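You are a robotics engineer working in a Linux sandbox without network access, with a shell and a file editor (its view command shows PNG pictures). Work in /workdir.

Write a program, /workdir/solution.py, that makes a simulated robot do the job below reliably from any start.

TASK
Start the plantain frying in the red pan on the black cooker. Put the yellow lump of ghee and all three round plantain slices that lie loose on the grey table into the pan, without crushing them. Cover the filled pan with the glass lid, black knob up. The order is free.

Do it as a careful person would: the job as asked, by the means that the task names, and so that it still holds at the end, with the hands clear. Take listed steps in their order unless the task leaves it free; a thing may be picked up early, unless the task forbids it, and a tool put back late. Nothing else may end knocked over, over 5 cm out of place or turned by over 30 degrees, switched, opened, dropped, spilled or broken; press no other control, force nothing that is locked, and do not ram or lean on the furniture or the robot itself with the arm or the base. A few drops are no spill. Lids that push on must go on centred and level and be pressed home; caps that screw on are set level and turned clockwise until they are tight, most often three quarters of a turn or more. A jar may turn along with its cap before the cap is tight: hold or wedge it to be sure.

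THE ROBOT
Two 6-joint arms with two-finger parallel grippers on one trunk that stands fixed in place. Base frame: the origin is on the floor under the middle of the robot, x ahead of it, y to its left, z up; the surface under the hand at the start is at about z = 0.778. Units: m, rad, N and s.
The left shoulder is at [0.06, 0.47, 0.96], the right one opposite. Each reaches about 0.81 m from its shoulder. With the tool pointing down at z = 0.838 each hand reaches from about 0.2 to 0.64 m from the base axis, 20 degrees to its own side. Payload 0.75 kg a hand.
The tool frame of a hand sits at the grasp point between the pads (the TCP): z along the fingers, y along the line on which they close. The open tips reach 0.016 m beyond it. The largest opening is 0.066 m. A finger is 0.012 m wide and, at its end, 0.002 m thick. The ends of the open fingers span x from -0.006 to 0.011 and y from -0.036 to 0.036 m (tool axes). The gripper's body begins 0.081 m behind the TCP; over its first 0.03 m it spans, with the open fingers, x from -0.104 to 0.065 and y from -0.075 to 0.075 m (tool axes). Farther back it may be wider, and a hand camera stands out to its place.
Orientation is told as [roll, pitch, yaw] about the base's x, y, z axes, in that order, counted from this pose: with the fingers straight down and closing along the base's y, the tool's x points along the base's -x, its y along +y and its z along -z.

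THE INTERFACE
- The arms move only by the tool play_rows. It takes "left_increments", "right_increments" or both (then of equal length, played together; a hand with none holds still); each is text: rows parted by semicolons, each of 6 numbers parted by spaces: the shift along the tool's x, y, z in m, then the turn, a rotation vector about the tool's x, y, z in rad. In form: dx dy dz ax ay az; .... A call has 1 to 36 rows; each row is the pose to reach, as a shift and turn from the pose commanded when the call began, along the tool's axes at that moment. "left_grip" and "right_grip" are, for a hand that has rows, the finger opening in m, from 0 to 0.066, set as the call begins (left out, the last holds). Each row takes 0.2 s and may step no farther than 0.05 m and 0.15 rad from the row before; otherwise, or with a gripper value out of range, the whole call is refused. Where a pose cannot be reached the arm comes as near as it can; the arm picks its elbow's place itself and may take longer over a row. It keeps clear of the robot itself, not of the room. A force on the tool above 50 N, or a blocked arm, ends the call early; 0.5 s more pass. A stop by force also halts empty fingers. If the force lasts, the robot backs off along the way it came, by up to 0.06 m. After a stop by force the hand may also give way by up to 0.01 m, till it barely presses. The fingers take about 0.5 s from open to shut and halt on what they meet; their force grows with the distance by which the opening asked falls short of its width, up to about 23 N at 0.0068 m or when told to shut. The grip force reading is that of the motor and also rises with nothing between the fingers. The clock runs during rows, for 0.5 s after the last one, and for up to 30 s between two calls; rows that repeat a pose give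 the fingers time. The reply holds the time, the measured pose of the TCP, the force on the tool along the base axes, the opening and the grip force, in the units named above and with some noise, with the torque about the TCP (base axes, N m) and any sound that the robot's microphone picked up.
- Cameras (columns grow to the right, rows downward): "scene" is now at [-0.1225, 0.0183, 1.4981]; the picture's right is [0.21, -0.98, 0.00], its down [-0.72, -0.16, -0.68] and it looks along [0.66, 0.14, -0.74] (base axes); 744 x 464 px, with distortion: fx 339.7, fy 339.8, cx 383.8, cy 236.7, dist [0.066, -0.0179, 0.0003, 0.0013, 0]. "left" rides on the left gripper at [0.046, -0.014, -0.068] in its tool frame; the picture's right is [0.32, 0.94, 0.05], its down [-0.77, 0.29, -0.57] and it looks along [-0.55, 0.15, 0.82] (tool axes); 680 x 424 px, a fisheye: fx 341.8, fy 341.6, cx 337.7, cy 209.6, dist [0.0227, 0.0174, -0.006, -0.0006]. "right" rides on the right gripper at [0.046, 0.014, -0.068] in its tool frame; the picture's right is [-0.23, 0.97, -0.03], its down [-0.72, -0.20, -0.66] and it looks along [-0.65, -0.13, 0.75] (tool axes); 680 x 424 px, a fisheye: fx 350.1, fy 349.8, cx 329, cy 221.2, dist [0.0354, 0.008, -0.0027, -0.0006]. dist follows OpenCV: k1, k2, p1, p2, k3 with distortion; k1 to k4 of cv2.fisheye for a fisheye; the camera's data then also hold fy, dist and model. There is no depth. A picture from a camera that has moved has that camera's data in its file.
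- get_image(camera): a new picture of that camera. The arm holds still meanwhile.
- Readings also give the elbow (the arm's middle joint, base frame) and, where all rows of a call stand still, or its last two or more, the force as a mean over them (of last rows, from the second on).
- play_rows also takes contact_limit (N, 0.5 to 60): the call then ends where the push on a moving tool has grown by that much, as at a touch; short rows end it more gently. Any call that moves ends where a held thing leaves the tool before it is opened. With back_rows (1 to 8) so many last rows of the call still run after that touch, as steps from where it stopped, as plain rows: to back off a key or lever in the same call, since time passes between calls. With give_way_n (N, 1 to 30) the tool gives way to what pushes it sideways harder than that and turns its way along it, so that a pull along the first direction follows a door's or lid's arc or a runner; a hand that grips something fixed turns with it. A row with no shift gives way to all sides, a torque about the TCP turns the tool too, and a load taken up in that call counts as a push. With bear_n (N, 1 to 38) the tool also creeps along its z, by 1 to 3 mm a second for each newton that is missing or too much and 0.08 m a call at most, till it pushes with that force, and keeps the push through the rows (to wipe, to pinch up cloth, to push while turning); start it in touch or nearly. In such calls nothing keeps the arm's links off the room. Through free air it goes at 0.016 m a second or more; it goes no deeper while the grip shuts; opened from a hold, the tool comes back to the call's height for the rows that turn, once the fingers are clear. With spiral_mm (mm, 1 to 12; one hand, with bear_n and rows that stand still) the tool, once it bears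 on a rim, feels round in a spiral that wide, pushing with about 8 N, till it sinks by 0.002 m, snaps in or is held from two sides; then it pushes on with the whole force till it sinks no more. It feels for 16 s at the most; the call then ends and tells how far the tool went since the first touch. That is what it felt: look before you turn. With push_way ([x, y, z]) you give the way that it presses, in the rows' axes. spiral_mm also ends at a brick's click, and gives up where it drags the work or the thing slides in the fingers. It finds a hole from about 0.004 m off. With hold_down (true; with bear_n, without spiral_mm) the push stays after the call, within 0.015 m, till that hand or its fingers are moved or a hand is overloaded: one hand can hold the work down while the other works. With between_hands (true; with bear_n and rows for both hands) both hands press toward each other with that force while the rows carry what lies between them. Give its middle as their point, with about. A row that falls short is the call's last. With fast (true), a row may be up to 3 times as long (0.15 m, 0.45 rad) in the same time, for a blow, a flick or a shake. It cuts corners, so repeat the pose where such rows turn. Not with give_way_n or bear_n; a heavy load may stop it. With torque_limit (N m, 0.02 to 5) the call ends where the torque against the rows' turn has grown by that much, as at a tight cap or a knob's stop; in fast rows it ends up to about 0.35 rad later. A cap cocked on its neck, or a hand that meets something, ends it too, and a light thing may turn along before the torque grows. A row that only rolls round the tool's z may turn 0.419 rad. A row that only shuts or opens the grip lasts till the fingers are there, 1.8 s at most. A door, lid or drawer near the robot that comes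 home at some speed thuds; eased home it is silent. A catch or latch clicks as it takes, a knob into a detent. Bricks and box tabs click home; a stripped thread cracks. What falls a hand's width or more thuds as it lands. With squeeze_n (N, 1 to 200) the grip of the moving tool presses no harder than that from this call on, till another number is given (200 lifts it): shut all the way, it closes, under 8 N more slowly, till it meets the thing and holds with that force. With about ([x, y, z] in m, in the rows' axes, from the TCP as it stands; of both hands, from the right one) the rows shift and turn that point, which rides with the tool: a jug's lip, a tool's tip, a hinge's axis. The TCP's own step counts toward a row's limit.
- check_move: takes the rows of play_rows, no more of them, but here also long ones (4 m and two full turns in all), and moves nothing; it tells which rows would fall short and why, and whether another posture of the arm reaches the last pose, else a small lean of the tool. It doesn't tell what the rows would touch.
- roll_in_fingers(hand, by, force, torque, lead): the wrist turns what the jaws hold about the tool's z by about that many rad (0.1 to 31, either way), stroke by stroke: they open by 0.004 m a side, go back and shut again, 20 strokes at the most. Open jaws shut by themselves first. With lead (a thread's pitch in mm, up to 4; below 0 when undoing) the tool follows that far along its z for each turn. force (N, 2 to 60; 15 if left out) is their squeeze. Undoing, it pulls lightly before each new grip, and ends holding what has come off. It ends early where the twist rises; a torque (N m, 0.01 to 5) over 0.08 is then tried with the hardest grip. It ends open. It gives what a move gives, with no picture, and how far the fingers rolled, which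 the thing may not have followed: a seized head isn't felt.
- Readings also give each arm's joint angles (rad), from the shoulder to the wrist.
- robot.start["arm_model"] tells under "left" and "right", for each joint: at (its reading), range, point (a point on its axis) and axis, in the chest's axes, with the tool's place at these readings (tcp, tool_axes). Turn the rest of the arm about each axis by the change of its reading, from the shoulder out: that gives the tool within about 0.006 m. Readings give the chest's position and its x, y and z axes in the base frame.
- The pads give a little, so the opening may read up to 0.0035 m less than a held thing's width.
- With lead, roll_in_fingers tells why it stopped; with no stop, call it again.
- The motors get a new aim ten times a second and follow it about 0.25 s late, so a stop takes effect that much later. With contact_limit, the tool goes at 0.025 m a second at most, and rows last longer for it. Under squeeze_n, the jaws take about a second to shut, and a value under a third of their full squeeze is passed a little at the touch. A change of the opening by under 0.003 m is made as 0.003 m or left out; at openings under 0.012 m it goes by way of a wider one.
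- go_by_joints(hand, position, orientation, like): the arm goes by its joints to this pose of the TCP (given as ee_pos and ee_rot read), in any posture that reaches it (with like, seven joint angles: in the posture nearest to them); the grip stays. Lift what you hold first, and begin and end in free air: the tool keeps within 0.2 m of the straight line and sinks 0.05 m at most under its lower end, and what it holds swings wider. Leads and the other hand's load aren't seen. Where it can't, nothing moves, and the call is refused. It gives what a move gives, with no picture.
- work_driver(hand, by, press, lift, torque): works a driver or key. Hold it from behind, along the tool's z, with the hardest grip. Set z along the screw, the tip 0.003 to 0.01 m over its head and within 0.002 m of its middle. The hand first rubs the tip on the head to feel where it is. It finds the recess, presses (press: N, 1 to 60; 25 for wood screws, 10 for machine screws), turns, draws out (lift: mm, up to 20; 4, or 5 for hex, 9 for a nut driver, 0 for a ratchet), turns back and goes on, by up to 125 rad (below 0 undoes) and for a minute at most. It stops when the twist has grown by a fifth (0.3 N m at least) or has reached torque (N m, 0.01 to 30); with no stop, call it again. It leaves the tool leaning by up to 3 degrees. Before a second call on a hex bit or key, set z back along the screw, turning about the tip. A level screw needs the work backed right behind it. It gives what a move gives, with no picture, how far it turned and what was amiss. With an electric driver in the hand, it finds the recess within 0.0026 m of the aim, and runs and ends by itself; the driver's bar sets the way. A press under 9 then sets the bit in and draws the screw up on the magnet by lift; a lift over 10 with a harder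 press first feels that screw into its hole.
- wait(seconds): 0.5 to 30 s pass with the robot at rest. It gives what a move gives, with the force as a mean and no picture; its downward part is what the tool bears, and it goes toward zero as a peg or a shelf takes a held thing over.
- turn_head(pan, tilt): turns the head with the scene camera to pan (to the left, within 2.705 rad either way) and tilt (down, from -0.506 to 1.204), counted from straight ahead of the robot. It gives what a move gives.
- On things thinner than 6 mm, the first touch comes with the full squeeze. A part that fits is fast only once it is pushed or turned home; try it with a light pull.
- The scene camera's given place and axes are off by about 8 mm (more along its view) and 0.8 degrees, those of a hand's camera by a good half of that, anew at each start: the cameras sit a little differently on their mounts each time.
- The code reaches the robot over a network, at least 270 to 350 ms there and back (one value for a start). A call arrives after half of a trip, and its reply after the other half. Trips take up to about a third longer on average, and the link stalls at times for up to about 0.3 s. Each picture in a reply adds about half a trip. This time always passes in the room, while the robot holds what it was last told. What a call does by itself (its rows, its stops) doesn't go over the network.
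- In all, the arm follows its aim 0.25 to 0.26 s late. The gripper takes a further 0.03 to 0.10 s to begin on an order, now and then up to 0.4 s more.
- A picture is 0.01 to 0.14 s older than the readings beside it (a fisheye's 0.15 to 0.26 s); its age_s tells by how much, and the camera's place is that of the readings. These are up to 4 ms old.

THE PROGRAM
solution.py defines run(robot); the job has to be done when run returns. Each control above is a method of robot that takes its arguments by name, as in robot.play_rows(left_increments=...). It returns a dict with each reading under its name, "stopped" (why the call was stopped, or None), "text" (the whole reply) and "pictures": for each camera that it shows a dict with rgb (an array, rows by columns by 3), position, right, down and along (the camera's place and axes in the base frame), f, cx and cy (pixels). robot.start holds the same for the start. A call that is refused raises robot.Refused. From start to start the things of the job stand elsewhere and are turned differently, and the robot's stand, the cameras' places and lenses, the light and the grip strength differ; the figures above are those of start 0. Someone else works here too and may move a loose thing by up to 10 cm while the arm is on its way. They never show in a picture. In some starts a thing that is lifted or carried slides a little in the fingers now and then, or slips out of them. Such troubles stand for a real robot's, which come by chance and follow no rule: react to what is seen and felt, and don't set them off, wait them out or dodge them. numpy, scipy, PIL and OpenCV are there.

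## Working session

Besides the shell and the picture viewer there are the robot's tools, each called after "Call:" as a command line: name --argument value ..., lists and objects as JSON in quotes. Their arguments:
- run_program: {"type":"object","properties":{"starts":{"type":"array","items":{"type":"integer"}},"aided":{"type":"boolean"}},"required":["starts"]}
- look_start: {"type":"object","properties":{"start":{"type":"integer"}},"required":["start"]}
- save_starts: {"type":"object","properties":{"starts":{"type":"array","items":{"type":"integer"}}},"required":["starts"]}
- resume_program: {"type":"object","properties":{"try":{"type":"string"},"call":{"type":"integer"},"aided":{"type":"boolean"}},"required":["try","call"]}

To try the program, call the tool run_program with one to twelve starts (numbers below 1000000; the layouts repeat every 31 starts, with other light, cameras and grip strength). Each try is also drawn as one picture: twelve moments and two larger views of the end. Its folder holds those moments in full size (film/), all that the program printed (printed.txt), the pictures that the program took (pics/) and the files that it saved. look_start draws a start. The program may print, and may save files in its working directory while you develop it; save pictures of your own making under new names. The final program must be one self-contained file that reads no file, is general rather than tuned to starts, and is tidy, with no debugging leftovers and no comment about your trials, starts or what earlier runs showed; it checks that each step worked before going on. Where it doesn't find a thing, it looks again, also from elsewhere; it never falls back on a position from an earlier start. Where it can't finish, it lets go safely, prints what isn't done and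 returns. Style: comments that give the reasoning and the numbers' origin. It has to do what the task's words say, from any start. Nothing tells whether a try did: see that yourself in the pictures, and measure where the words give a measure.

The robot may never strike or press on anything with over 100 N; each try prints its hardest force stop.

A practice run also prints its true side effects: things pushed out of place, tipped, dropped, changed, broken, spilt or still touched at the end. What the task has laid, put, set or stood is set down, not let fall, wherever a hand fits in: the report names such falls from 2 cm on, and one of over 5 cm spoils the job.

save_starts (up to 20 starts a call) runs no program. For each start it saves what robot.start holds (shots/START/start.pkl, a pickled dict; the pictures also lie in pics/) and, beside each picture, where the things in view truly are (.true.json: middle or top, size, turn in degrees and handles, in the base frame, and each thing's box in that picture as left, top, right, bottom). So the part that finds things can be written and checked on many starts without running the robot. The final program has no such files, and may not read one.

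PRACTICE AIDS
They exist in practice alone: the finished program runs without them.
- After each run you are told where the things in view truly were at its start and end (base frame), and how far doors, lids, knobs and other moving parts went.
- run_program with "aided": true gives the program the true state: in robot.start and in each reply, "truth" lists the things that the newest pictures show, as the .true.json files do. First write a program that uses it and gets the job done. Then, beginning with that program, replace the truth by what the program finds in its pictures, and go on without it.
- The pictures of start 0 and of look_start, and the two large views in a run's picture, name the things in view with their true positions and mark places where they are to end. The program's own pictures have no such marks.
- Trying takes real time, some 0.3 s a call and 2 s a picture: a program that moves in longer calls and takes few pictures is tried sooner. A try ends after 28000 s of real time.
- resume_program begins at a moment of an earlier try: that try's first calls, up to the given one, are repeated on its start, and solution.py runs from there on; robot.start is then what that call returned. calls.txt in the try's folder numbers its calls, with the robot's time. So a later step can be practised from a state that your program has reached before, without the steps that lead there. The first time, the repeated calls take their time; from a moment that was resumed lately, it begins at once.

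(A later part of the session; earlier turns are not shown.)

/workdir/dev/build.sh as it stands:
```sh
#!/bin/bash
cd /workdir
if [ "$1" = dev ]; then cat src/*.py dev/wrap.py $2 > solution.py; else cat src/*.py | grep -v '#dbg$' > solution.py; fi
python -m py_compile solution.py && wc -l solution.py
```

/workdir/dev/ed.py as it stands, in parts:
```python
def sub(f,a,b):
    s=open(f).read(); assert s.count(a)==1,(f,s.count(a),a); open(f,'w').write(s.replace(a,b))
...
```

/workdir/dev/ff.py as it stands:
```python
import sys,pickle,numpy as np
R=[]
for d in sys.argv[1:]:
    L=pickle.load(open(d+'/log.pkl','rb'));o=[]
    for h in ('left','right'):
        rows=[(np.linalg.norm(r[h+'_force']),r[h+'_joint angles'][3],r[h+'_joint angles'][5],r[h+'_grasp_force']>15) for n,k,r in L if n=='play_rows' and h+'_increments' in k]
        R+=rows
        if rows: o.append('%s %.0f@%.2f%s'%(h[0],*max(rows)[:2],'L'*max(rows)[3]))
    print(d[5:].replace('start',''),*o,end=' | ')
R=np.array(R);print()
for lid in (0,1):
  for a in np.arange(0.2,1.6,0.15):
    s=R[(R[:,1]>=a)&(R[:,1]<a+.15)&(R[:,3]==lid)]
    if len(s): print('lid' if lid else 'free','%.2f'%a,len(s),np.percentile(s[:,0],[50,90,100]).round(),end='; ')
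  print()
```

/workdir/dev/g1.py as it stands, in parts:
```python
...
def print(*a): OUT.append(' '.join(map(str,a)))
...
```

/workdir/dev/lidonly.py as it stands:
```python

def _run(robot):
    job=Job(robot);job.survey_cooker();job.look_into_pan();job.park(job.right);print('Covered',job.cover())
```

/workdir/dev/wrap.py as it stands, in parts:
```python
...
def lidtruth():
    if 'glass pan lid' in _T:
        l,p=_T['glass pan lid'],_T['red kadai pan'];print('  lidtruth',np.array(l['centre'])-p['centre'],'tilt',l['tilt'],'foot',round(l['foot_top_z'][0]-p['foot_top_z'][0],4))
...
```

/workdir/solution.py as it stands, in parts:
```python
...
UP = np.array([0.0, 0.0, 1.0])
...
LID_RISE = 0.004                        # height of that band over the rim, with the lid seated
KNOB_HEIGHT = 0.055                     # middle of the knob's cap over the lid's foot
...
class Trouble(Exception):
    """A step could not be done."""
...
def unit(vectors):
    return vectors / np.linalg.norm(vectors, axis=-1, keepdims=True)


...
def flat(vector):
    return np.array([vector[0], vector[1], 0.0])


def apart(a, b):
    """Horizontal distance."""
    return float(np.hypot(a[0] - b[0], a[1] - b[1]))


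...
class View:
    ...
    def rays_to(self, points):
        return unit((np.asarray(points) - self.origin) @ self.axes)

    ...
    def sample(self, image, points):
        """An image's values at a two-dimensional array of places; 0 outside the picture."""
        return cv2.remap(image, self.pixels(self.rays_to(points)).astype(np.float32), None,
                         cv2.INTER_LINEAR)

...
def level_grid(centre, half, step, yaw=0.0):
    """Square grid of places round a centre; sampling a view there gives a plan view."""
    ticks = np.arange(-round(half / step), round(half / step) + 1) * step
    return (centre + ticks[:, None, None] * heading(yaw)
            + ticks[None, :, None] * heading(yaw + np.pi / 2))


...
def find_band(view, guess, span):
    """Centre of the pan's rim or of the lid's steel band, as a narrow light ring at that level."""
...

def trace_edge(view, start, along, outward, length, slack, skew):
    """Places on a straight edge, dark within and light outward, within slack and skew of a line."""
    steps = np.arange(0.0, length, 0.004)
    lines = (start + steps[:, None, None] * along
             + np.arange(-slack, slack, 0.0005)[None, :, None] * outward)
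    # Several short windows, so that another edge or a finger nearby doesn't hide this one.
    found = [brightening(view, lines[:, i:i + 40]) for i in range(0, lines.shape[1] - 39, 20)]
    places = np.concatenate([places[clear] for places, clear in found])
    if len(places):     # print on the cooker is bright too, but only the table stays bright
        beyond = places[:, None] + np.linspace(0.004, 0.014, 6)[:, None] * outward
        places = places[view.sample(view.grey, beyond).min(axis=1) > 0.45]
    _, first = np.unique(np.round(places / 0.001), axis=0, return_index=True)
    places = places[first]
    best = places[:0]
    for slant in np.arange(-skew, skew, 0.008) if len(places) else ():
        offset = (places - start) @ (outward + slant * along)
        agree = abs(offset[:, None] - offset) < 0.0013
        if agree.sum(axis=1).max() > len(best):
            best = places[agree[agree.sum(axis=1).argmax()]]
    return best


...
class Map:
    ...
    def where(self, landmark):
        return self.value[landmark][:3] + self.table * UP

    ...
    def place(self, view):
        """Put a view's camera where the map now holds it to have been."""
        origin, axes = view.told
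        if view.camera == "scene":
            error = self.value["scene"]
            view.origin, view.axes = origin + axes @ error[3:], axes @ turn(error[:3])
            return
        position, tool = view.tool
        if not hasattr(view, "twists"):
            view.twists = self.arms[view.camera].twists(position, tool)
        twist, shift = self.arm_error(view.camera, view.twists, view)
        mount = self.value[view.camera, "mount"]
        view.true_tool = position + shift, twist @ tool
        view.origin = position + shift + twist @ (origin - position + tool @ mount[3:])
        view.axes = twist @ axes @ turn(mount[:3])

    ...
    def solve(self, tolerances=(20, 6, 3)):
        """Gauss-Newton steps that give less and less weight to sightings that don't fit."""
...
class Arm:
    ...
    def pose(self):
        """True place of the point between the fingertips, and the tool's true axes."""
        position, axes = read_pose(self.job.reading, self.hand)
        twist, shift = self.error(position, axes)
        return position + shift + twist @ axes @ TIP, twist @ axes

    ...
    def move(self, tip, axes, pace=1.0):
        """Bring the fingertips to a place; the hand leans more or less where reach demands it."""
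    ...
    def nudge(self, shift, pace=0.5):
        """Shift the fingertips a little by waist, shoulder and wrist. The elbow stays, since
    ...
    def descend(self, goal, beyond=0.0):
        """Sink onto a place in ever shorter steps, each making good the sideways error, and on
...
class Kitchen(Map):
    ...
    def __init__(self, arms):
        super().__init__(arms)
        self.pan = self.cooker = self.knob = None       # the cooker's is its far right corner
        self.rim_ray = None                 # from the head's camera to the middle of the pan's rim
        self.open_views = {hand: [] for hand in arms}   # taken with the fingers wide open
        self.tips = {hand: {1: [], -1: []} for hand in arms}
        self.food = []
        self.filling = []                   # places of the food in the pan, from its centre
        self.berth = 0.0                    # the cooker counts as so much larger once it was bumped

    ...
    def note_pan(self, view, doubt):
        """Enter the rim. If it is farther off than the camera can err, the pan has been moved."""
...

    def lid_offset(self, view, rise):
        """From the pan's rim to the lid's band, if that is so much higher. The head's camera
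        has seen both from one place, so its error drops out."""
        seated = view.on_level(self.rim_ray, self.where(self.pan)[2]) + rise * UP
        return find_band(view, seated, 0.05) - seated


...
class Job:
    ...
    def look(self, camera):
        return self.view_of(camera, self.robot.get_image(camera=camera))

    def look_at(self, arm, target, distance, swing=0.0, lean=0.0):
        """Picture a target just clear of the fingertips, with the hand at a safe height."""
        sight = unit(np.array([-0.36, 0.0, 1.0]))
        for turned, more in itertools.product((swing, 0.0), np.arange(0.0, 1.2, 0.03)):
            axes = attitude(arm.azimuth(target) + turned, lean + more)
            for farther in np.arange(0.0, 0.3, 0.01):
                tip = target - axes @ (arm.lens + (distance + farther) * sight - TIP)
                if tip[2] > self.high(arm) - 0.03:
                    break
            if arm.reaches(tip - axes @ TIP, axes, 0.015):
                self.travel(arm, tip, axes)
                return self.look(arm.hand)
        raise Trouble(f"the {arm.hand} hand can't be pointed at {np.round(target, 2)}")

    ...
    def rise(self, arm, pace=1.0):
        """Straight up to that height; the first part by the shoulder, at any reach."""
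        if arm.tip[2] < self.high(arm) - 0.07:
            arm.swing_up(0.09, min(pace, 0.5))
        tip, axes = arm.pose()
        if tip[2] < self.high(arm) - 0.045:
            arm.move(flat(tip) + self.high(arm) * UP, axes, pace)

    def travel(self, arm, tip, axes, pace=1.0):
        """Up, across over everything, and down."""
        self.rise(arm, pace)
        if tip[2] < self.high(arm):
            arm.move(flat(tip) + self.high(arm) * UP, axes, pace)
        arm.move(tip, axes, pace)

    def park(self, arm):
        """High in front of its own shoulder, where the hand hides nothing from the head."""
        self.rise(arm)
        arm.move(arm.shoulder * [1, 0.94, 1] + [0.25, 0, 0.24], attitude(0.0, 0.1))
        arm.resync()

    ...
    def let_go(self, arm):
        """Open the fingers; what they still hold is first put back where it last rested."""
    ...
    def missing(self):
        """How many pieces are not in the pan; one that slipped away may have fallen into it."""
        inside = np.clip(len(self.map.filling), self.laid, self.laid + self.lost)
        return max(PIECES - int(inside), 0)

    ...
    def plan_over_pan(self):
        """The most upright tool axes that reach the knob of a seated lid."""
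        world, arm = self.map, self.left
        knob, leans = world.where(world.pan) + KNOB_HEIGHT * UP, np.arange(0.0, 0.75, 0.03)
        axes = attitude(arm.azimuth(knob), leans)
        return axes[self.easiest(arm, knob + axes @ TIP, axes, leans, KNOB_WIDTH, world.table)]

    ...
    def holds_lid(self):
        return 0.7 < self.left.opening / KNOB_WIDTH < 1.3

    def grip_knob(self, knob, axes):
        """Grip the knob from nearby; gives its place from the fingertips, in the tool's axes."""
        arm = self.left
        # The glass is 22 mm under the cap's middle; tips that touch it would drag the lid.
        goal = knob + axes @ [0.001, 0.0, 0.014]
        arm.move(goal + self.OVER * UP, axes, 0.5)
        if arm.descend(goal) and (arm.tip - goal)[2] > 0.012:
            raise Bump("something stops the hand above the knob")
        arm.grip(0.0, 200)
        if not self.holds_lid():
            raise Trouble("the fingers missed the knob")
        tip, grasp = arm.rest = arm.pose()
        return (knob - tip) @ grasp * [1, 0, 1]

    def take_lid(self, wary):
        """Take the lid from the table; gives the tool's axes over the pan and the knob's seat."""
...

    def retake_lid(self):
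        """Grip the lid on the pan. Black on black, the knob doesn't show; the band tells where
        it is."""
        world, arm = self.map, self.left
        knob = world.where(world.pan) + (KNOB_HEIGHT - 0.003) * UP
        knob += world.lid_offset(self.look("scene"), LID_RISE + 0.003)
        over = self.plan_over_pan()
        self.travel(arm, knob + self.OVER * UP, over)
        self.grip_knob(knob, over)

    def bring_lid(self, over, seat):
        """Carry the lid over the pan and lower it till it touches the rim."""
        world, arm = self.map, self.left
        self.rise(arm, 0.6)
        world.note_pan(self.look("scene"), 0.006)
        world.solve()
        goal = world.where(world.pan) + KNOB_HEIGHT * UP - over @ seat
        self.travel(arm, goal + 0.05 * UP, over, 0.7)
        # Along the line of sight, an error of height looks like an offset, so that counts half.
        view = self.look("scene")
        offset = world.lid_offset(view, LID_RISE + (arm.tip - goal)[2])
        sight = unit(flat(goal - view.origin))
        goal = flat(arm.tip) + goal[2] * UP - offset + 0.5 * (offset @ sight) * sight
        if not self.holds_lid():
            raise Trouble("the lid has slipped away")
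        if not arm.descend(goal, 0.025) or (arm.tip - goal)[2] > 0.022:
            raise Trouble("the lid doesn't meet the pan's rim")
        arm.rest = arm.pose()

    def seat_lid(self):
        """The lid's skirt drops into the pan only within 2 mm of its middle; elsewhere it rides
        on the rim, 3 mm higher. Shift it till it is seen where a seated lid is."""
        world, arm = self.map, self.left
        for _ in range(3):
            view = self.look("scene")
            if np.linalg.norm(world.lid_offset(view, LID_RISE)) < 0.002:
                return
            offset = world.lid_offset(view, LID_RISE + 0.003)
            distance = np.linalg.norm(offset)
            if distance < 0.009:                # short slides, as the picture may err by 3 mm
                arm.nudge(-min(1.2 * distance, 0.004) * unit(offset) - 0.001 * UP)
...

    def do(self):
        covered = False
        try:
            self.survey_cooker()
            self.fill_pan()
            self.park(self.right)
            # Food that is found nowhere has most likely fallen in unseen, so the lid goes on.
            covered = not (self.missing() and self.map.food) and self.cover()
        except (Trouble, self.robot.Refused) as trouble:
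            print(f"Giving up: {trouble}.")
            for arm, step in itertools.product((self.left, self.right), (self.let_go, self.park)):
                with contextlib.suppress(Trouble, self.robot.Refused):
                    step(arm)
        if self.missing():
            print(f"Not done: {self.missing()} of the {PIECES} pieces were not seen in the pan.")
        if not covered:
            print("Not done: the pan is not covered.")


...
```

```bash
cd /workdir; cp -r src dev/src_025; cd dev; cat ed.py; python - <<'EOF'
from ed import *
sub(V,'''def trace_edge(view''','''def find_red(view, guess):
    """Middle of what is red near a place, which is the pan's outer wall."""
    grid = level_grid(guess, 0.26, 0.002)
    red, green, blue = cv2.split(view.sample(view.rgb, grid))
    weight = ((red > 1.8 * np.maximum(green, blue)) & (red > 0.25)) + 1e-9
    return np.tensordot(weight, grid, 2) / weight.sum()


def trace_edge(view''')
sub(K,'''        self.rim_ray = None                 # from the head's camera to the middle of the pan's rim
''','''        self.rims = None                    # where the head and the right hand saw the bare rim
''')
sub(K,'''        if view.camera == "scene":
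            self.rim_ray = view.rays_to(find_band(view, centre, 0.01))
''','')
s=open(K).read();i=s.index('    def lid_offset(')
open(K,'w').write(s[:i]+'''    def lid_offset(self, views, rise=0.0):
        """How far the lid's band is from its seat, by two lines of sight; rise is a first guess.
        The cameras have seen the bare rim from the same places, so their errors drop out."""
        seat, offset = self.where(self.pan) + LID_RISE * UP, rise * UP
        for span in (0.05, 0.01):
            normal, pull = np.zeros((3, 3)), np.zeros(3)
            for view, rim in zip(views, self.rims):
                seen = find_band(view, rim + LID_RISE * UP + offset, span) - rim - LID_RISE * UP
                sight = unit(seat + seen - view.origin)
                across = np.eye(3) - np.outer(sight, sight)
                normal, pull = normal + across, pull + across @ seen
            offset = np.linalg.solve(normal, pull)
        print('  lid ring',offset);lidtruth() #dbg
        return offset


''')
sub(J,'''    def look_at(self, arm''','''    def look_twice(self):
        return self.look("scene"), self.look("right")

    def look_at(self, arm''')
sub(J,'''        goal = knob + axes @ [0.001, 0.0, 0.014]
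''','''        goal = knob + axes @ [0.001, 0.0, 0.014 / -axes[2, 2]]
''')
s=open(J).read();i=s.index('    def retake_lid(');j=s.index('    def do(self)')
s=s[:i]+'''    def retake_lid(self):
        """Grip the lid on the pan. Black on black, the knob doesn't show; the band does."""
        world, arm = self.map, self.left
        knob = world.where(world.pan) + (KNOB_HEIGHT - 0.003) * UP
        knob += flat(world.lid_offset(self.look_twice()))
        over = self.plan_over_pan()
        self.travel(arm, knob + self.OVER * UP, over)
        self.grip_knob(knob, over)

    def bring_lid(self, over, seat):
        """Carry the lid over the pan and lower it till it touches the rim."""
        world, arm = self.map, self.left
        self.rise(arm, 0.4)
        scene, side = self.look_twice()
        world.note_pan(scene, 0.006)
        world.solve()
        world.place(side)
        rim = world.where(world.pan)
        world.rims = [find_band(view, rim, 0.03) for view in (scene, side)]
        goal = rim + KNOB_HEIGHT * UP - over @ seat
        self.travel(arm, goal + 0.05 * UP, over, 0.7)
        views = self.look_twice()
        print('  wall',find_red(views[0], rim)-find_red(scene, rim)) #dbg
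        if apart(find_red(views[0], rim), find_red(scene, rim)) > 0.015:
            raise Trouble("the pan is no longer where it was")
        goal = flat(arm.tip - world.lid_offset(views, (arm.tip - goal)[2])) + goal[2] * UP
        if not self.holds_lid():
            raise Trouble("the lid has slipped away")
        if not arm.descend(goal, 0.025) or (arm.tip - goal)[2] > 0.022:
            raise Trouble("the lid doesn't meet the pan's rim")
        arm.rest = arm.pose()
        print('  lid touch',arm.tip-goal,'b %.1f'%arm.bearing) #dbg

    def seat_lid(self):
        """The lid's skirt drops into the pan only within 2 mm of its middle; elsewhere it rides
        on the rim, 3 mm higher. Shift it till it is seen where a seated lid is."""
        arm = self.left
        for _ in range(4):
            offset = self.map.lid_offset(self.look_twice())
            distance = np.linalg.norm(flat(offset))
            if max(distance, offset[2]) < 0.002:
                return
            if distance < 0.006:                # the soft joints take up a fifth of a slide
                arm.nudge(-1.2 * flat(offset) - 0.001 * UP)
            else:                               # one edge hangs inside and would drag the pan along
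                tip, axes = arm.pose()
                arm.move(tip + 0.045 * UP, axes, 0.2)
                print('  lifted',arm.tip-tip) #dbg
                arm.descend(tip - flat(offset), 0.02)

    def cover(self):
        """Put the lid on the pan; tells whether it is seen to sit there with the hand gone."""
        world, arm = self.map, self.left
        # The right hand watches across the head's line of sight, from out of the left one's way.
        world.note_pan(self.look_at(self.right, world.where(world.pan), 0.38, 0.45, 0.4), 0.05)
        on_pan = False
        for attempt in range(6):
            # A lid within 1 cm covers the pan; if it is over 5 mm off, one more try is worth it.
            tolerance = 0.01 if on_pan else 0.005
            try:
                if on_pan:
                    self.retake_lid()
                else:
                    self.bring_lid(*self.take_lid(wary=attempt > 0))
                self.seat_lid()
            except Trouble as trouble:
                print(f"Looking again: {trouble}.")
            taken, kept = arm.rest is not None, self.holds_lid()
            self.let_go(arm)
            on_pan = taken and apart(arm.tip, world.where(world.pan)) < 0.06
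            self.park(arm)
            if on_pan and kept:
                if np.linalg.norm(flat(world.lid_offset(self.look_twice()))) < tolerance:
                    return True
        return False

'''+s[j:]
open(J,'w').write(s)
sub(J,'''            self.park(self.right)
            # Food that is found nowhere has most likely fallen in unseen, so the lid goes on.
            covered = not (self.missing() and self.map.food) and self.cover()
''','''            # Food that is found nowhere has most likely fallen in unseen, so the lid goes on.
            covered = not (self.missing() and self.map.food) and self.cover()
            self.park(self.right)
''')
EOF
cat ld.sh; cd ..; sed -i 's/job.park(job.right);//' dev/lidonly.py; dev/build.sh dev dev/lidonly.py; python -m pyflakes solution.py 2>&1 | head
```

```text
def sub(f,a,b):
    s=open(f).read(); assert s.count(a)==1,(f,s.count(a),a); open(f,'w').write(s.replace(a,b))
def between(f,a,b,new):
    s=open(f).read(); assert s.count(a)==1,(f,s.count(a),a); i=s.index(a); j=s.index(b,i) if b else len(s); open(f,'w').write(s[:i]+new+s[j:])
H,V,M,A,K,J=('/workdir/src/'+n+'.py' for n in '10_head 20_view 30_map 40_arm 45_kitchen 50_job'.split())
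#!/bin/bash
for d in "$@"; do echo -n "${d##*start}: "; grep -v '^      \.' $d/trace.txt | sed -n '/knobs/,$p' | grep 'knobs left\|cord\|sidestep\|lifted\|lid touch\|gripped\|Looking\|lid ring\|lidtruth\|MOVED\|lid lean' | python -c "
import sys,re
o='';last=''
for l in sys.stdin:
    if 'cord' not in l and 'lean' not in l: l=re.sub(r'-?0\.\d{2,4}\b|-?0\.(?=[ ,\]])',lambda m:'%.0f'%(1000*float(m.group())) if 'knobs' not in l else '%.1f'%(1000*float(m.group())),l)
    l=' '.join(l.split()).replace('[ ','[').replace(' ]',']')
    for a,b in (('lid ring','R'),('lidtruth','='),('gripped knob','G'),('lid touch','T'),('np.float64',''),('array',''),('knobs left','K'),(' 0]',']'),(' -0]',']'),(' tilt ','t'),('(',''),(')','')): l=l.replace(a,b)
    l=re.sub(r' foot.*','',l)
    if l[0]=='=':
        if l==last: continue
        last=l
    o+=' '+l[:90]
print(o)"; done
1725 solution.py
python3.13: No module named pyflakes
```

Call:
run_program --starts '[22]' --aided true

```text
start 22: the program ran to its end; ended at 88 s after 60 calls; force stops 0; side effects: none; picture: runs/026_start22/film.png
truly, at the start (base frame, m): ghee lump middle [0.674, -0.278, 0.787]; red kadai pan middle [0.484, -0.02, 0.884], turned 164.0 degrees; plantain slice middle [0.668, -0.357, 0.784]; plantain slice middle [0.639, -0.426, 0.785]; plantain slice middle [0.728, -0.321, 0.784]; glass pan lid middle [0.568, 0.392, 0.809], turned -158.0 degrees; lock key middle [0.352, -0.245, 0.838], slid to -0.0 (shut 0.0, open 0.001); timer key middle [0.377, -0.247, 0.838], slid to -0.0 (shut 0.0, open 0.001); down key middle [0.4, -0.249, 0.838], slid to -0.0 (shut 0.0, open 0.001); induction cooker middle [0.467, -0.099, 0.808], turned -5.0 degrees; up key middle [0.513, -0.259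, 0.838], slid to -0.0 (shut 0.0, open 0.001); menu key middle [0.537, -0.262, 0.838], slid to -0.0 (shut 0.0, open 0.001); power key middle [0.563, -0.264, 0.838], slid to -0.0 (shut 0.0, open 0.001)
truly, at the end (base frame, m): ghee lump middle [0.674, -0.278, 0.787]; red kadai pan middle [0.484, -0.02, 0.884], turned 165.0 degrees; plantain slice middle [0.668, -0.357, 0.784]; plantain slice middle [0.639, -0.426, 0.785]; plantain slice middle [0.728, -0.321, 0.784]; glass pan lid middle [0.485, -0.021, 0.931], turned 110.0 degrees; down key middle [0.4, -0.249, 0.838], slid to -0.0 (shut 0.0, open 0.001); timer key middle [0.377, -0.247, 0.838], slid to -0.0 (shut 0.0, open 0.001); up key middle [0.513, -0.259, 0.838], slid to -0.0 (shut 0.0, open 0.001); lock key middle [0.352, -0.245, 0.838], slid to -0.0 (shut 0.0, open 0.001); menu key middle [0.537, -0.262, 0.838], slid to -0.0 (shut 0.0, open 0.001); power key middle [0.563, -0.264, 0.838], slid to -0.0 (shut 0.0, open 0.001); induction cooker middle [0.467, -0.099, 0.808], turned -5.0 degrees; socket switch middle [0.519, 0.715, 0.968], turned to 8.0 degrees (shut -8.0, open 8.0)
truly, parts that move: lock key slides from 0 (shut) to 1 (open) mm: -0 at the start, -0 to -0 on the way, -0 at the end; timer key slides from 0 (shut) to 1 (open) mm: -0 at the start, -0 to -0 on the way, -0 at the end; down key slides from 0 (shut) to 1 (open) mm: -0 at the start, -0 to -0 on the way, -0 at the end; up key slides from 0 (shut) to 1 (open) mm: -0 at the start, -0 to -0 on the way, -0 at the end; menu key slides from 0 (shut) to 1 (open) mm: -0 at the start, -0 to -0 on the way, -0 at the end; power key slides from 0 (shut) to 1 (open) mm: -0 at the start, -0 to -0 on the way, -0 at the end; socket switch turns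 from -8 (shut) to 8 (open) degrees: 8 at the start, 8 to 8 on the way, 8 at the end
Covered True
```

```bash
cd /workdir; sed -i "s/MOVED\\\\|lid lean/MOVED\\\\|wall\\\\|lid lean/" dev/ld.sh; dev/ld.sh runs/026_start22; python dev/ff.py runs/02[456]_*; dev/build.sh dev
```

```text
22:  K [[-2.6, -7.5, -0.9], 41.3] cord [1.8045 -3.1162 0.] lid lean 0.72 swing 0.90 K [[-3.8, -4.7, -0.3], 39.9] G [-0 1] 40 b 2.4 sidestep [-30 36 2] wall [-0 1] R [-9 -0 22] = [-9 -2 73]t2 T [2 -1 -4] b 5.1 R [2 -1 -2] = [2 -1 47]t0 R [2 -1 -2] = [1 -1 47]t0 R [1 -2 -2]
024_78 l 35@0.98L r 31@0.74 | 025_18 l 40@0.70L r 29@0.74 | 025_22 l 30@0.73 r 28@0.83 | 025_26 l 33@0.85L r 26@0.80 | 025_29 l 34@0.84L r 22@0.97 | 025_4 l 34@0.83L r 29@0.84 | 025_76 l 44@0.65L r 32@0.75 | 026_22 l 37@0.83L r 28@0.82 | 
free 0.50 3 [ 9. 27. 32.]; free 0.65 13 [29. 32. 33.]; free 0.80 15 [14. 28. 29.]; free 0.95 10 [17. 24. 25.]; free 1.10 1 [22. 22. 22.]; free 1.25 36 [ 9. 14. 20.]; free 1.40 3 [13. 16. 17.]; free 1.55 17 [12. 16. 17.]; 
lid 0.50 10 [22. 30. 40.]; lid 0.65 16 [31. 41. 44.]; lid 0.80 76 [17. 33. 39.]; lid 0.95 84 [15. 28. 35.]; lid 1.10 32 [15. 25. 30.]; lid 1.55 5 [17. 18. 18.]; 
1722 solution.py
```

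Call:
run_program --starts '[107,90,65,18,25,26,27,29,30,19]' --aided true

```text
start 107: the program ran to its end; ended at 572 s after 355 calls; force stops 0; side effects: none; picture: runs/027_start107/film.png
truly, at the start (base frame, m): ghee lump middle [0.713, -0.16, 0.789]; red kadai pan middle [0.49, -0.025, 0.886], turned -107.0 degrees; plantain slice middle [0.72, -0.239, 0.785]; plantain slice middle [0.703, -0.312, 0.787]; plantain slice middle [0.773, -0.193, 0.786]; glass pan lid middle [0.488, 0.45, 0.811], turned -54.0 degrees; lock key middle [0.39, -0.183, 0.839], slid to -0.0 (shut 0.0, open 0.001); timer key middle [0.414, -0.18, 0.839], slid to -0.0 (shut 0.0, open 0.001); down key middle [0.437, -0.179, 0.839], slid to -0.0 (shut 0.0, open 0.001); induction cooker middle [0.477, -0.019, 0.81], turned 5.0 degrees
truly, at the end (base frame, m): red kadai pan middle [0.49, -0.025, 0.886], turned -107.0 degrees; glass pan lid middle [0.492, -0.026, 0.936], turned -157.0 degrees; socket switch middle [0.389, 0.792, 0.97], turned to 8.0 degrees (shut -8.0, open 8.0); induction cooker cord middle [0.494, 0.441, 0.804]; lock key middle [0.39, -0.183, 0.839], slid to -0.0 (shut 0.0, open 0.001); induction cooker plug middle [0.463, 0.796, 0.97], turned 5.0 degrees
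truly, parts that move: lock key slides from 0 (shut) to 1 (open) mm: -0 at the start, -0 to -0 on the way, -0 at the end; timer key slides from 0 (shut) to 1 (open) mm: -0 at the start, -0 to -0 on the way, -0 at the end; down key slides from 0 (shut) to 1 (open) mm: -0 at the start, -0 to -0 on the way, -0 at the end; socket switch turns from -8 (shut) to 8 (open) degrees: 8 at the start, 8 to 8 on the way, 8 at the end; up key slides from 0 (shut) to 1 (open) mm: -0 at the start, -0 to -0 on the way, -0 at the end; menu key slides from 0 (shut) to 1 (open) mm: -0 at the start, -0 to -0 on the way, -0 at the end; power key slides from 0 (shut) to 1 (open) mm: -0 at the start, -0 to -0 on the way, -0 at the end; kitchen scale tare button slides from 0 (shut) to 2 (open) mm: -0 at the start, -0 to -0 on the way, -0 at the end
Looking again: the right arm halted: stopped in row 5 (right hand): the held thing left the tool; the commanded pose is now the measured one.
Looking again: the right arm halted: stopped in row 1 (right hand): the held thing left the tool; the commanded pose is now the measured one.
Looking again: the right arm halted: stopped in row 1 (right hand): the held thing left the tool; the commanded pose is now the measured one.
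Looking again: a piece of food has slipped away.

start 90: the program ran to its end; ended at 344 s after 229 calls; force stops 0; side effects: none; picture: runs/027_start90/film.png
truly, at the start (base frame, m): ghee lump middle [0.677, -0.171, 0.794]; red kadai pan middle [0.468, 0.015, 0.891], turned 115.0 degrees; plantain slice middle [0.684, -0.251, 0.791]; plantain slice middle [0.668, -0.323, 0.792]; plantain slice middle [0.737, -0.205, 0.791]; glass pan lid middle [0.368, 0.433, 0.816], turned 68.0 degrees; lock key middle [0.354, -0.194, 0.845], slid to -0.0 (shut 0.0, open 0.001); timer key middle [0.379, -0.192, 0.845], slid to -0.0 (shut 0.0, open 0.001); down key middle [0.402, -0.19, 0.845], slid to -0.0 (shut 0.0, open 0.001); induction cooker middle [0.442, -0.031, 0.816], turned 5.0 degrees
truly, at the end (base frame, m): red kadai pan middle [0.469, 0.015, 0.891], turned 114.0 degrees; glass pan lid middle [0.468, 0.016, 0.938], turned -27.0 degrees; induction cooker cord middle [0.4, 0.427, 0.81]; socket switch middle [0.354, 0.78, 0.976], turned to 8.0 degrees (shut -8.0, open 8.0); induction cooker plug middle [0.427, 0.785, 0.976], turned 5.0 degrees; lock key middle [0.354, -0.194, 0.845], slid to -0.0 (shut 0.0, open 0.001); timer key middle [0.379, -0.192, 0.845], slid to -0.0 (shut 0.0, open 0.001)
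truly, parts that move: lock key slides from 0 (shut) to 1 (open) mm: -0 at the start, -0 to -0 on the way, -0 at the end; timer key slides from 0 (shut) to 1 (open) mm: -0 at the start, -0 to -0 on the way, -0 at the end; down key slides from 0 (shut) to 1 (open) mm: -0 at the start, -0 to -0 on the way, -0 at the end; socket switch turns from -8 (shut) to 8 (open) degrees: 8 at the start, 8 to 8 on the way, 8 at the end; up key slides from 0 (shut) to 1 (open) mm: -0 at the start, -0 to -0 on the way, -0 at the end; menu key slides from 0 (shut) to 1 (open) mm: -0 at the start, -0 to -0 on the way, -0 at the end; power key slides from 0 (shut) to 1 (open) mm: -0 at the start, -0 to -0 on the way, -0 at the end

start 65: the program ran to its end; ended at 364 s after 249 calls; force stops 0; side effects: none; picture: runs/027_start65/film.png
truly, at the start (base frame, m): ghee lump middle [0.671, -0.109, 0.784]; red kadai pan middle [0.456, 0.024, 0.881], turned -179.0 degrees; plantain slice middle [0.662, -0.189, 0.78]; plantain slice middle [0.632, -0.257, 0.782]; plantain slice middle [0.723, -0.154, 0.781]; glass pan lid middle [0.51, 0.547, 0.806], turned 55.0 degrees; lock key middle [0.35, -0.069, 0.835], slid to -0.0 (shut 0.0, open 0.001); timer key middle [0.374, -0.072, 0.835], slid to -0.0 (shut 0.0, open 0.001); down key middle [0.397, -0.075, 0.835], slid to -0.0 (shut 0.0, open 0.001); induction cooker middle [0.467, 0.074, 0.805], turned -6.0 degrees
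truly, at the end (base frame, m): red kadai pan middle [0.457, 0.024, 0.881], turned -179.0 degrees; glass pan lid middle [0.458, 0.025, 0.928], turned -41.0 degrees
truly, parts that move: lock key slides from 0 (shut) to 1 (open) mm: -0 at the start, -0 to -0 on the way, -0 at the end; timer key slides from 0 (shut) to 1 (open) mm: -0 at the start, -0 to -0 on the way, -0 at the end; down key slides from 0 (shut) to 1 (open) mm: -0 at the start, -0 to -0 on the way, -0 at the end; up key slides from 0 (shut) to 1 (open) mm: -0 at the start, -0 to -0 on the way, -0 at the end; menu key slides from 0 (shut) to 1 (open) mm: -0 at the start, -0 to -0 on the way, -0 at the end; power key slides from 0 (shut) to 1 (open) mm: -0 at the start, -0 to -0 on the way, -0 at the end; socket switch turns from -8 (shut) to 8 (open) degrees: 8 at the start, 8 to 8 on the way, 8 at the end
Looking again: the right arm halted: stopped in row 1 (right hand): the held thing left the tool; the commanded pose is now the measured one.
Looking again: the fingers missed a piece of food.

start 18: the program ran to its end; ended at 369 s after 243 calls; force stops 0; side effects: none; picture: runs/027_start18/film.png
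truly, at the start (base frame, m): ghee lump middle [0.682, -0.206, 0.79]; red kadai pan middle [0.507, -0.007, 0.887], turned 74.0 degrees; plantain slice middle [0.679, -0.286, 0.786]; plantain slice middle [0.653, -0.356, 0.788]; plantain slice middle [0.737, -0.247, 0.787]; glass pan lid middle [0.518, 0.372, 0.812], turned 174.0 degrees; lock key middle [0.359, -0.187, 0.84], slid to -0.0 (shut 0.0, open 0.001); timer key middle [0.384, -0.188, 0.84], slid to -0.0 (shut 0.0, open 0.001); down key middle [0.407, -0.189, 0.84], slid to -0.0 (shut 0.0, open 0.001); induction cooker middle [0.467, -0.036, 0.811], turned -3.0 degrees
truly, at the end (base frame, m): red kadai pan middle [0.504, -0.007, 0.887], turned 74.0 degrees; glass pan lid middle [0.503, -0.008, 0.933], turned 86.0 degrees; socket switch middle [0.485, 0.779, 0.971], turned to 8.0 degrees (shut -8.0, open 8.0)
truly, parts that move: lock key slides from 0 (shut) to 1 (open) mm: -0 at the start, -0 to -0 on the way, -0 at the end; timer key slides from 0 (shut) to 1 (open) mm: -0 at the start, -0 to -0 on the way, -0 at the end; down key slides from 0 (shut) to 1 (open) mm: -0 at the start, -0 to -0 on the way, -0 at the end; socket switch turns from -8 (shut) to 8 (open) degrees: 8 at the start, 8 to 8 on the way, 8 at the end; up key slides from 0 (shut) to 1 (open) mm: -0 at the start, -0 to -0 on the way, -0 at the end; menu key slides from 0 (shut) to 1 (open) mm: -0 at the start, -0 to -0 on the way, -0 at the end; power key slides from 0 (shut) to 1 (open) mm: -0 at the start, -0 to -0 on the way, -0 at the end
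Looking again: the right arm halted: stopped in row 1 (right hand): the held thing left the tool; the commanded pose is now the measured one.
Looking again: the left arm halted: stopped in row 8 (left hand): the held thing left the tool; the commanded pose is now the measured one.

start 25: the program ran to its end; ended at 324 s after 214 calls; force stops 0; side effects: none; picture: runs/027_start25/film.png
truly, at the start (base frame, m): ghee lump middle [0.636, -0.214, 0.796]; red kadai pan middle [0.465, -0.023, 0.893], turned 87.0 degrees; plantain slice middle [0.629, -0.294, 0.792]; plantain slice middle [0.6, -0.362, 0.794]; plantain slice middle [0.689, -0.258, 0.793]; glass pan lid middle [0.52, 0.452, 0.818], turned -5.0 degrees; lock key middle [0.315, -0.178, 0.847], slid to -0.0 (shut 0.0, open 0.001); timer key middle [0.339, -0.181, 0.847], slid to -0.0 (shut 0.0, open 0.001); down key middle [0.362, -0.183, 0.847], slid to -0.0 (shut 0.0, open 0.001); up key middle [0.476, -0.195, 0.847], slid to -0.0 (shut 0.0, open 0.001); induction cooker middle [0.431, -0.033, 0.817], turned -6.0 degrees
truly, at the end (base frame, m): red kadai pan middle [0.466, -0.024, 0.893], turned 87.0 degrees; glass pan lid middle [0.466, -0.024, 0.94], turned -106.0 degrees; socket switch middle [0.491, 0.78, 0.977], turned to 8.0 degrees (shut -8.0, open 8.0); timer key middle [0.339, -0.181, 0.847], slid to -0.0 (shut 0.0, open 0.001); down key middle [0.362, -0.183, 0.847], slid to -0.0 (shut 0.0, open 0.001); lock key middle [0.315, -0.178, 0.847], slid to -0.0 (shut 0.0, open 0.001); induction cooker cord middle [0.526, 0.425, 0.81]
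truly, parts that move: lock key slides from 0 (shut) to 1 (open) mm: -0 at the start, -0 to -0 on the way, -0 at the end; timer key slides from 0 (shut) to 1 (open) mm: -0 at the start, -0 to -0 on the way, -0 at the end; down key slides from 0 (shut) to 1 (open) mm: -0 at the start, -0 to -0 on the way, -0 at the end; up key slides from 0 (shut) to 1 (open) mm: -0 at the start, -0 to -0 on the way, -0 at the end; socket switch turns from -8 (shut) to 8 (open) degrees: 8 at the start, 8 to 8 on the way, 8 at the end; menu key slides from 0 (shut) to 1 (open) mm: -0 at the start, -0 to -0 on the way, -0 at the end; power key slides from 0 (shut) to 1 (open) mm: -0 at the start, -0 to -0 on the way, -0 at the end

start 26: the program ran to its end; ended at 912 s after 569 calls; force stops 0; side effects: none; picture: runs/027_start26/film.png
truly, at the start (base frame, m): ghee lump middle [0.647, -0.17, 0.789]; red kadai pan middle [0.396, 0.004, 0.886], turned 1.0 degrees; plantain slice middle [0.651, -0.25, 0.786]; plantain slice middle [0.631, -0.322, 0.787]; plantain slice middle [0.706, -0.206, 0.786]; glass pan lid middle [0.401, 0.372, 0.811], turned -39.0 degrees; lock key middle [0.323, -0.179, 0.84], slid to -0.0 (shut 0.0, open 0.001); timer key middle [0.348, -0.178, 0.84], slid to -0.0 (shut 0.0, open 0.001); down key middle [0.371, -0.177, 0.84], slid to -0.0 (shut 0.0, open 0.001); induction cooker middle [0.418, -0.02, 0.811], turned 2.0 degrees; up key middle [0.485, -0.173, 0.84], slid to -0.0 (shut 0.0, open 0.001); induction cooker cord middle [0.29, 0.449, 0.808]
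truly, at the end (base frame, m): ghee lump middle [0.391, 0.046, -80.154]; red kadai pan middle [0.396, 0.004, 0.886], turned 1.0 degrees; plantain slice middle [0.582, -0.191, 0.786]; plantain slice middle [0.387, -0.045, 0.851]; plantain slice middle [0.434, 0.002, 0.85]; glass pan lid middle [0.401, 0.372, 0.811], turned -39.0 degrees; induction cooker cord middle [0.29, 0.449, 0.808]; socket switch middle [0.364, 0.794, 0.971], turned to 8.0 degrees (shut -8.0, open 8.0); induction cooker plug middle [0.438, 0.795, 0.971], turned 2.0 degrees; lock key middle [0.323, -0.179, 0.84], slid to -0.0 (shut 0.0, open 0.001); timer key middle [0.348, -0.178, 0.84], slid to -0.0 (shut 0.0, open 0.001)
truly, parts that move: lock key slides from 0 (shut) to 1 (open) mm: -0 at the start, -0 to -0 on the way, -0 at the end; timer key slides from 0 (shut) to 1 (open) mm: -0 at the start, -0 to -0 on the way, -0 at the end; down key slides from 0 (shut) to 1 (open) mm: -0 at the start, -0 to -0 on the way, -0 at the end; up key slides from 0 (shut) to 1 (open) mm: -0 at the start, -0 to -0 on the way, -0 at the end; socket switch turns from -8 (shut) to 8 (open) degrees: 8 at the start, 8 to 8 on the way, 8 at the end; menu key slides from 0 (shut) to 1 (open) mm: -0 at the start, -0 to -0 on the way, -0 at the end; power key slides from 0 (shut) to 1 (open) mm: -0 at the start, -0 to 0.1 on the way, -0 at the end
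Looking again: the right arm halted: stopped in row 11 (right hand): the held thing left the tool; the commanded pose is now the measured one.
Looking again: a piece of food has slipped away.
Looking again: a piece of food is no longer where it was.
Looking again: no more food is seen.
Not done: 1 of the 4 pieces were not seen in the pan.
Not done: the pan is not covered.

start 27: the program ran to its end; ended at 382 s after 229 calls; force stops 0; side effects: none; picture: runs/027_start27/film.png
truly, at the start (base frame, m): ghee lump middle [0.65, -0.259, 0.786]; red kadai pan middle [0.444, -0.096, 0.883], turned 146.0 degrees; plantain slice middle [0.646, -0.338, 0.783]; plantain slice middle [0.621, -0.408, 0.784]; plantain slice middle [0.705, -0.299, 0.783]; glass pan lid middle [0.392, 0.36, 0.808], turned -175.0 degrees; lock key middle [0.326, -0.239, 0.837], slid to -0.0 (shut 0.0, open 0.001); timer key middle [0.351, -0.241, 0.837], slid to -0.0 (shut 0.0, open 0.001); down key middle [0.374, -0.242, 0.837], slid to -0.0 (shut 0.0, open 0.001); up key middle [0.488, -0.247, 0.837], slid to -0.0 (shut 0.0, open 0.001); induction cooker middle [0.435, -0.089, 0.808], turned -3.0 degrees; menu key middle [0.512, -0.248, 0.837], slid to -0.0 (shut 0.0, open 0.001)
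truly, at the end (base frame, m): red kadai pan middle [0.444, -0.096, 0.883], turned 147.0 degrees; glass pan lid middle [0.444, -0.095, 0.93], turned 89.0 degrees; socket switch middle [0.452, 0.727, 0.968], turned to 8.0 degrees (shut -8.0, open 8.0); induction cooker plug middle [0.526, 0.722, 0.968], turned -3.0 degrees; induction cooker cord middle [0.44, 0.369, 0.802]; lock key middle [0.326, -0.239, 0.837], slid to -0.0 (shut 0.0, open 0.001); timer key middle [0.351, -0.241, 0.837], slid to -0.0 (shut 0.0, open 0.001); down key middle [0.374, -0.242, 0.837], slid to -0.0 (shut 0.0, open 0.001)
truly, parts that move: lock key slides from 0 (shut) to 1 (open) mm: -0 at the start, -0 to -0 on the way, -0 at the end; timer key slides from 0 (shut) to 1 (open) mm: -0 at the start, -0 to -0 on the way, -0 at the end; down key slides from 0 (shut) to 1 (open) mm: -0 at the start, -0 to -0 on the way, -0 at the end; up key slides from 0 (shut) to 1 (open) mm: -0 at the start, -0 to -0 on the way, -0 at the end; menu key slides from 0 (shut) to 1 (open) mm: -0 at the start, -0 to -0 on the way, -0 at the end; socket switch turns from -8 (shut) to 8 (open) degrees: 8 at the start, 8 to 8 on the way, 8 at the end; power key slides from 0 (shut) to 1 (open) mm: -0 at the start, -0 to -0 on the way, -0 at the end
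Looking again: the right arm halted: stopped in row 1 (right hand): the held thing left the tool; the commanded pose is now the measured one.

start 29: the program ran to its end; ended at 288 s after 199 calls; force stops 0; side effects: none; picture: runs/027_start29/film.png
truly, at the start (base frame, m): ghee lump middle [0.619, -0.216, 0.78]; red kadai pan middle [0.385, -0.057, 0.877], turned -85.0 degrees; plantain slice middle [0.616, -0.296, 0.776]; plantain slice middle [0.59, -0.366, 0.778]; plantain slice middle [0.674, -0.257, 0.776]; glass pan lid middle [0.363, 0.332, 0.802], turned -9.0 degrees; lock key middle [0.296, -0.197, 0.83], slid to -0.0 (shut 0.0, open 0.001); timer key middle [0.321, -0.198, 0.83], slid to -0.0 (shut 0.0, open 0.001); down key middle [0.344, -0.199, 0.83], slid to -0.0 (shut 0.0, open 0.001); menu key middle [0.481, -0.206, 0.83], slid to -0.0 (shut 0.0, open 0.001); induction cooker middle [0.404, -0.046, 0.801], turned -3.0 degrees; power key middle [0.507, -0.207, 0.83], slid to -0.0 (shut 0.0, open 0.001)
truly, at the end (base frame, m): red kadai pan middle [0.386, -0.057, 0.877], turned -85.0 degrees; glass pan lid middle [0.385, -0.058, 0.923], turned 13.0 degrees; socket switch middle [0.422, 0.77, 0.961], turned to 8.0 degrees (shut -8.0, open 8.0); induction cooker plug middle [0.495, 0.764, 0.961], turned -3.0 degrees; induction cooker cord middle [0.456, 0.429, 0.79]
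truly, parts that move: lock key slides from 0 (shut) to 1 (open) mm: -0 at the start, -0 to -0 on the way, -0 at the end; timer key slides from 0 (shut) to 1 (open) mm: -0 at the start, -0 to -0 on the way, -0 at the end; down key slides from 0 (shut) to 1 (open) mm: -0 at the start, -0 to -0 on the way, -0 at the end; menu key slides from 0 (shut) to 1 (open) mm: -0 at the start, -0 to -0 on the way, -0 at the end; power key slides from 0 (shut) to 1 (open) mm: -0 at the start, -0 to -0 on the way, -0 at the end; socket switch turns from -8 (shut) to 8 (open) degrees: 8 at the start, 8 to 8 on the way, 8 at the end; up key slides from 0 (shut) to 1 (open) mm: -0 at the start, -0 to -0 on the way, -0 at the end

start 30: the program ran to its end; ended at 318 s after 203 calls; force stops 0; side effects: none; picture: runs/027_start30/film.png
truly, at the start (base frame, m): ghee lump middle [0.661, -0.215, 0.798]; red kadai pan middle [0.409, -0.021, 0.895], turned 2.0 degrees; plantain slice middle [0.665, -0.294, 0.794]; plantain slice middle [0.647, -0.366, 0.796]; plantain slice middle [0.72, -0.25, 0.794]; glass pan lid middle [0.447, 0.401, 0.82], turned 109.0 degrees; lock key middle [0.337, -0.228, 0.848], slid to -0.0 (shut 0.0, open 0.001); timer key middle [0.362, -0.227, 0.848], slid to -0.0 (shut 0.0, open 0.001); down key middle [0.385, -0.226, 0.848], slid to -0.0 (shut 0.0, open 0.001); induction cooker middle [0.429, -0.067, 0.819], turned 3.0 degrees
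truly, at the end (base frame, m): red kadai pan middle [0.409, -0.021, 0.895], turned 2.0 degrees; glass pan lid middle [0.408, -0.02, 0.941], turned 17.0 degrees; socket switch middle [0.364, 0.746, 0.979], turned to 8.0 degrees (shut -8.0, open 8.0); induction cooker plug middle [0.438, 0.748, 0.979], turned 3.0 degrees; lock key middle [0.337, -0.228, 0.848], slid to -0.0 (shut 0.0, open 0.001); induction cooker cord middle [0.455, 0.395, 0.812]; timer key middle [0.362, -0.227, 0.848], slid to -0.0 (shut 0.0, open 0.001); down key middle [0.385, -0.226, 0.848], slid to -0.0 (shut 0.0, open 0.001)
truly, parts that move: lock key slides from 0 (shut) to 1 (open) mm: -0 at the start, -0 to -0 on the way, -0 at the end; timer key slides from 0 (shut) to 1 (open) mm: -0 at the start, -0 to -0 on the way, -0 at the end; down key slides from 0 (shut) to 1 (open) mm: -0 at the start, -0 to -0 on the way, -0 at the end; socket switch turns from -8 (shut) to 8 (open) degrees: 8 at the start, 8 to 8 on the way, 8 at the end; power key slides from 0 (shut) to 1 (open) mm: -0 at the start, -0 to -0 on the way, -0 at the end; up key slides from 0 (shut) to 1 (open) mm: -0 at the start, -0 to -0 on the way, -0 at the end; menu key slides from 0 (shut) to 1 (open) mm: -0 at the start, -0 to -0 on the way, -0 at the end; kitchen scale tare button slides from 0 (shut) to 2 (open) mm: -0 at the start, -0 to -0 on the way, -0 at the end
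Looking again: the right arm halted: stopped in row 5 (right hand): the held thing left the tool; the commanded pose is now the measured one.

start 19: the program ran to its end; ended at 332 s after 230 calls; force stops 0; side effects: none; picture: runs/027_start19/film.png
truly, at the start (base frame, m): ghee lump middle [0.801, -0.107, 0.787]; red kadai pan middle [0.57, 0.015, 0.884], turned -120.0 degrees; plantain slice middle [0.808, -0.186, 0.783]; plantain slice middle [0.792, -0.259, 0.785]; plantain slice middle [0.861, -0.14, 0.783]; glass pan lid middle [0.484, 0.447, 0.809], turned -80.0 degrees; lock key middle [0.478, -0.131, 0.837], slid to -0.0 (shut 0.0, open 0.001); timer key middle [0.503, -0.128, 0.837], slid to -0.0 (shut 0.0, open 0.001); down key middle [0.526, -0.127, 0.837], slid to -0.0 (shut 0.0, open 0.001); induction cooker middle [0.566, 0.033, 0.808], turned 5.0 degrees
truly, at the end (base frame, m): ghee lump middle [0.801, -0.107, 0.787]; red kadai pan middle [0.57, 0.015, 0.884], turned -120.0 degrees; plantain slice middle [0.808, -0.186, 0.783]; plantain slice middle [0.606, 0.038, 0.849]; plantain slice middle [0.861, -0.14, 0.783]; glass pan lid middle [0.484, 0.447, 0.809], turned -80.0 degrees
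truly, parts that move: lock key slides from 0 (shut) to 1 (open) mm: -0 at the start, -0 to -0 on the way, -0 at the end; timer key slides from 0 (shut) to 1 (open) mm: -0 at the start, -0 to -0 on the way, -0 at the end; down key slides from 0 (shut) to 1 (open) mm: -0 at the start, -0 to -0 on the way, -0 at the end; up key slides from 0 (shut) to 1 (open) mm: -0 at the start, -0 to -0 on the way, -0 at the end; menu key slides from 0 (shut) to 1 (open) mm: -0 at the start, -0 to -0 on the way, -0 at the end; power key slides from 0 (shut) to 1 (open) mm: -0 at the start, -0 to -0 on the way, -0 at the end
Looking again: [ 0.85 -0.17  0.79] is out of the right arm's reach.
Looking again: [ 0.85 -0.17  0.8 ] is out of the right arm's reach.
Looking again: [ 0.85 -0.17  0.8 ] is out of the right arm's reach.
Looking again: [ 0.85 -0.17  0.8 ] is out of the right arm's reach.
Not done: 3 of the 4 pieces were not seen in the pan.
Not done: the pan is not covered.
```

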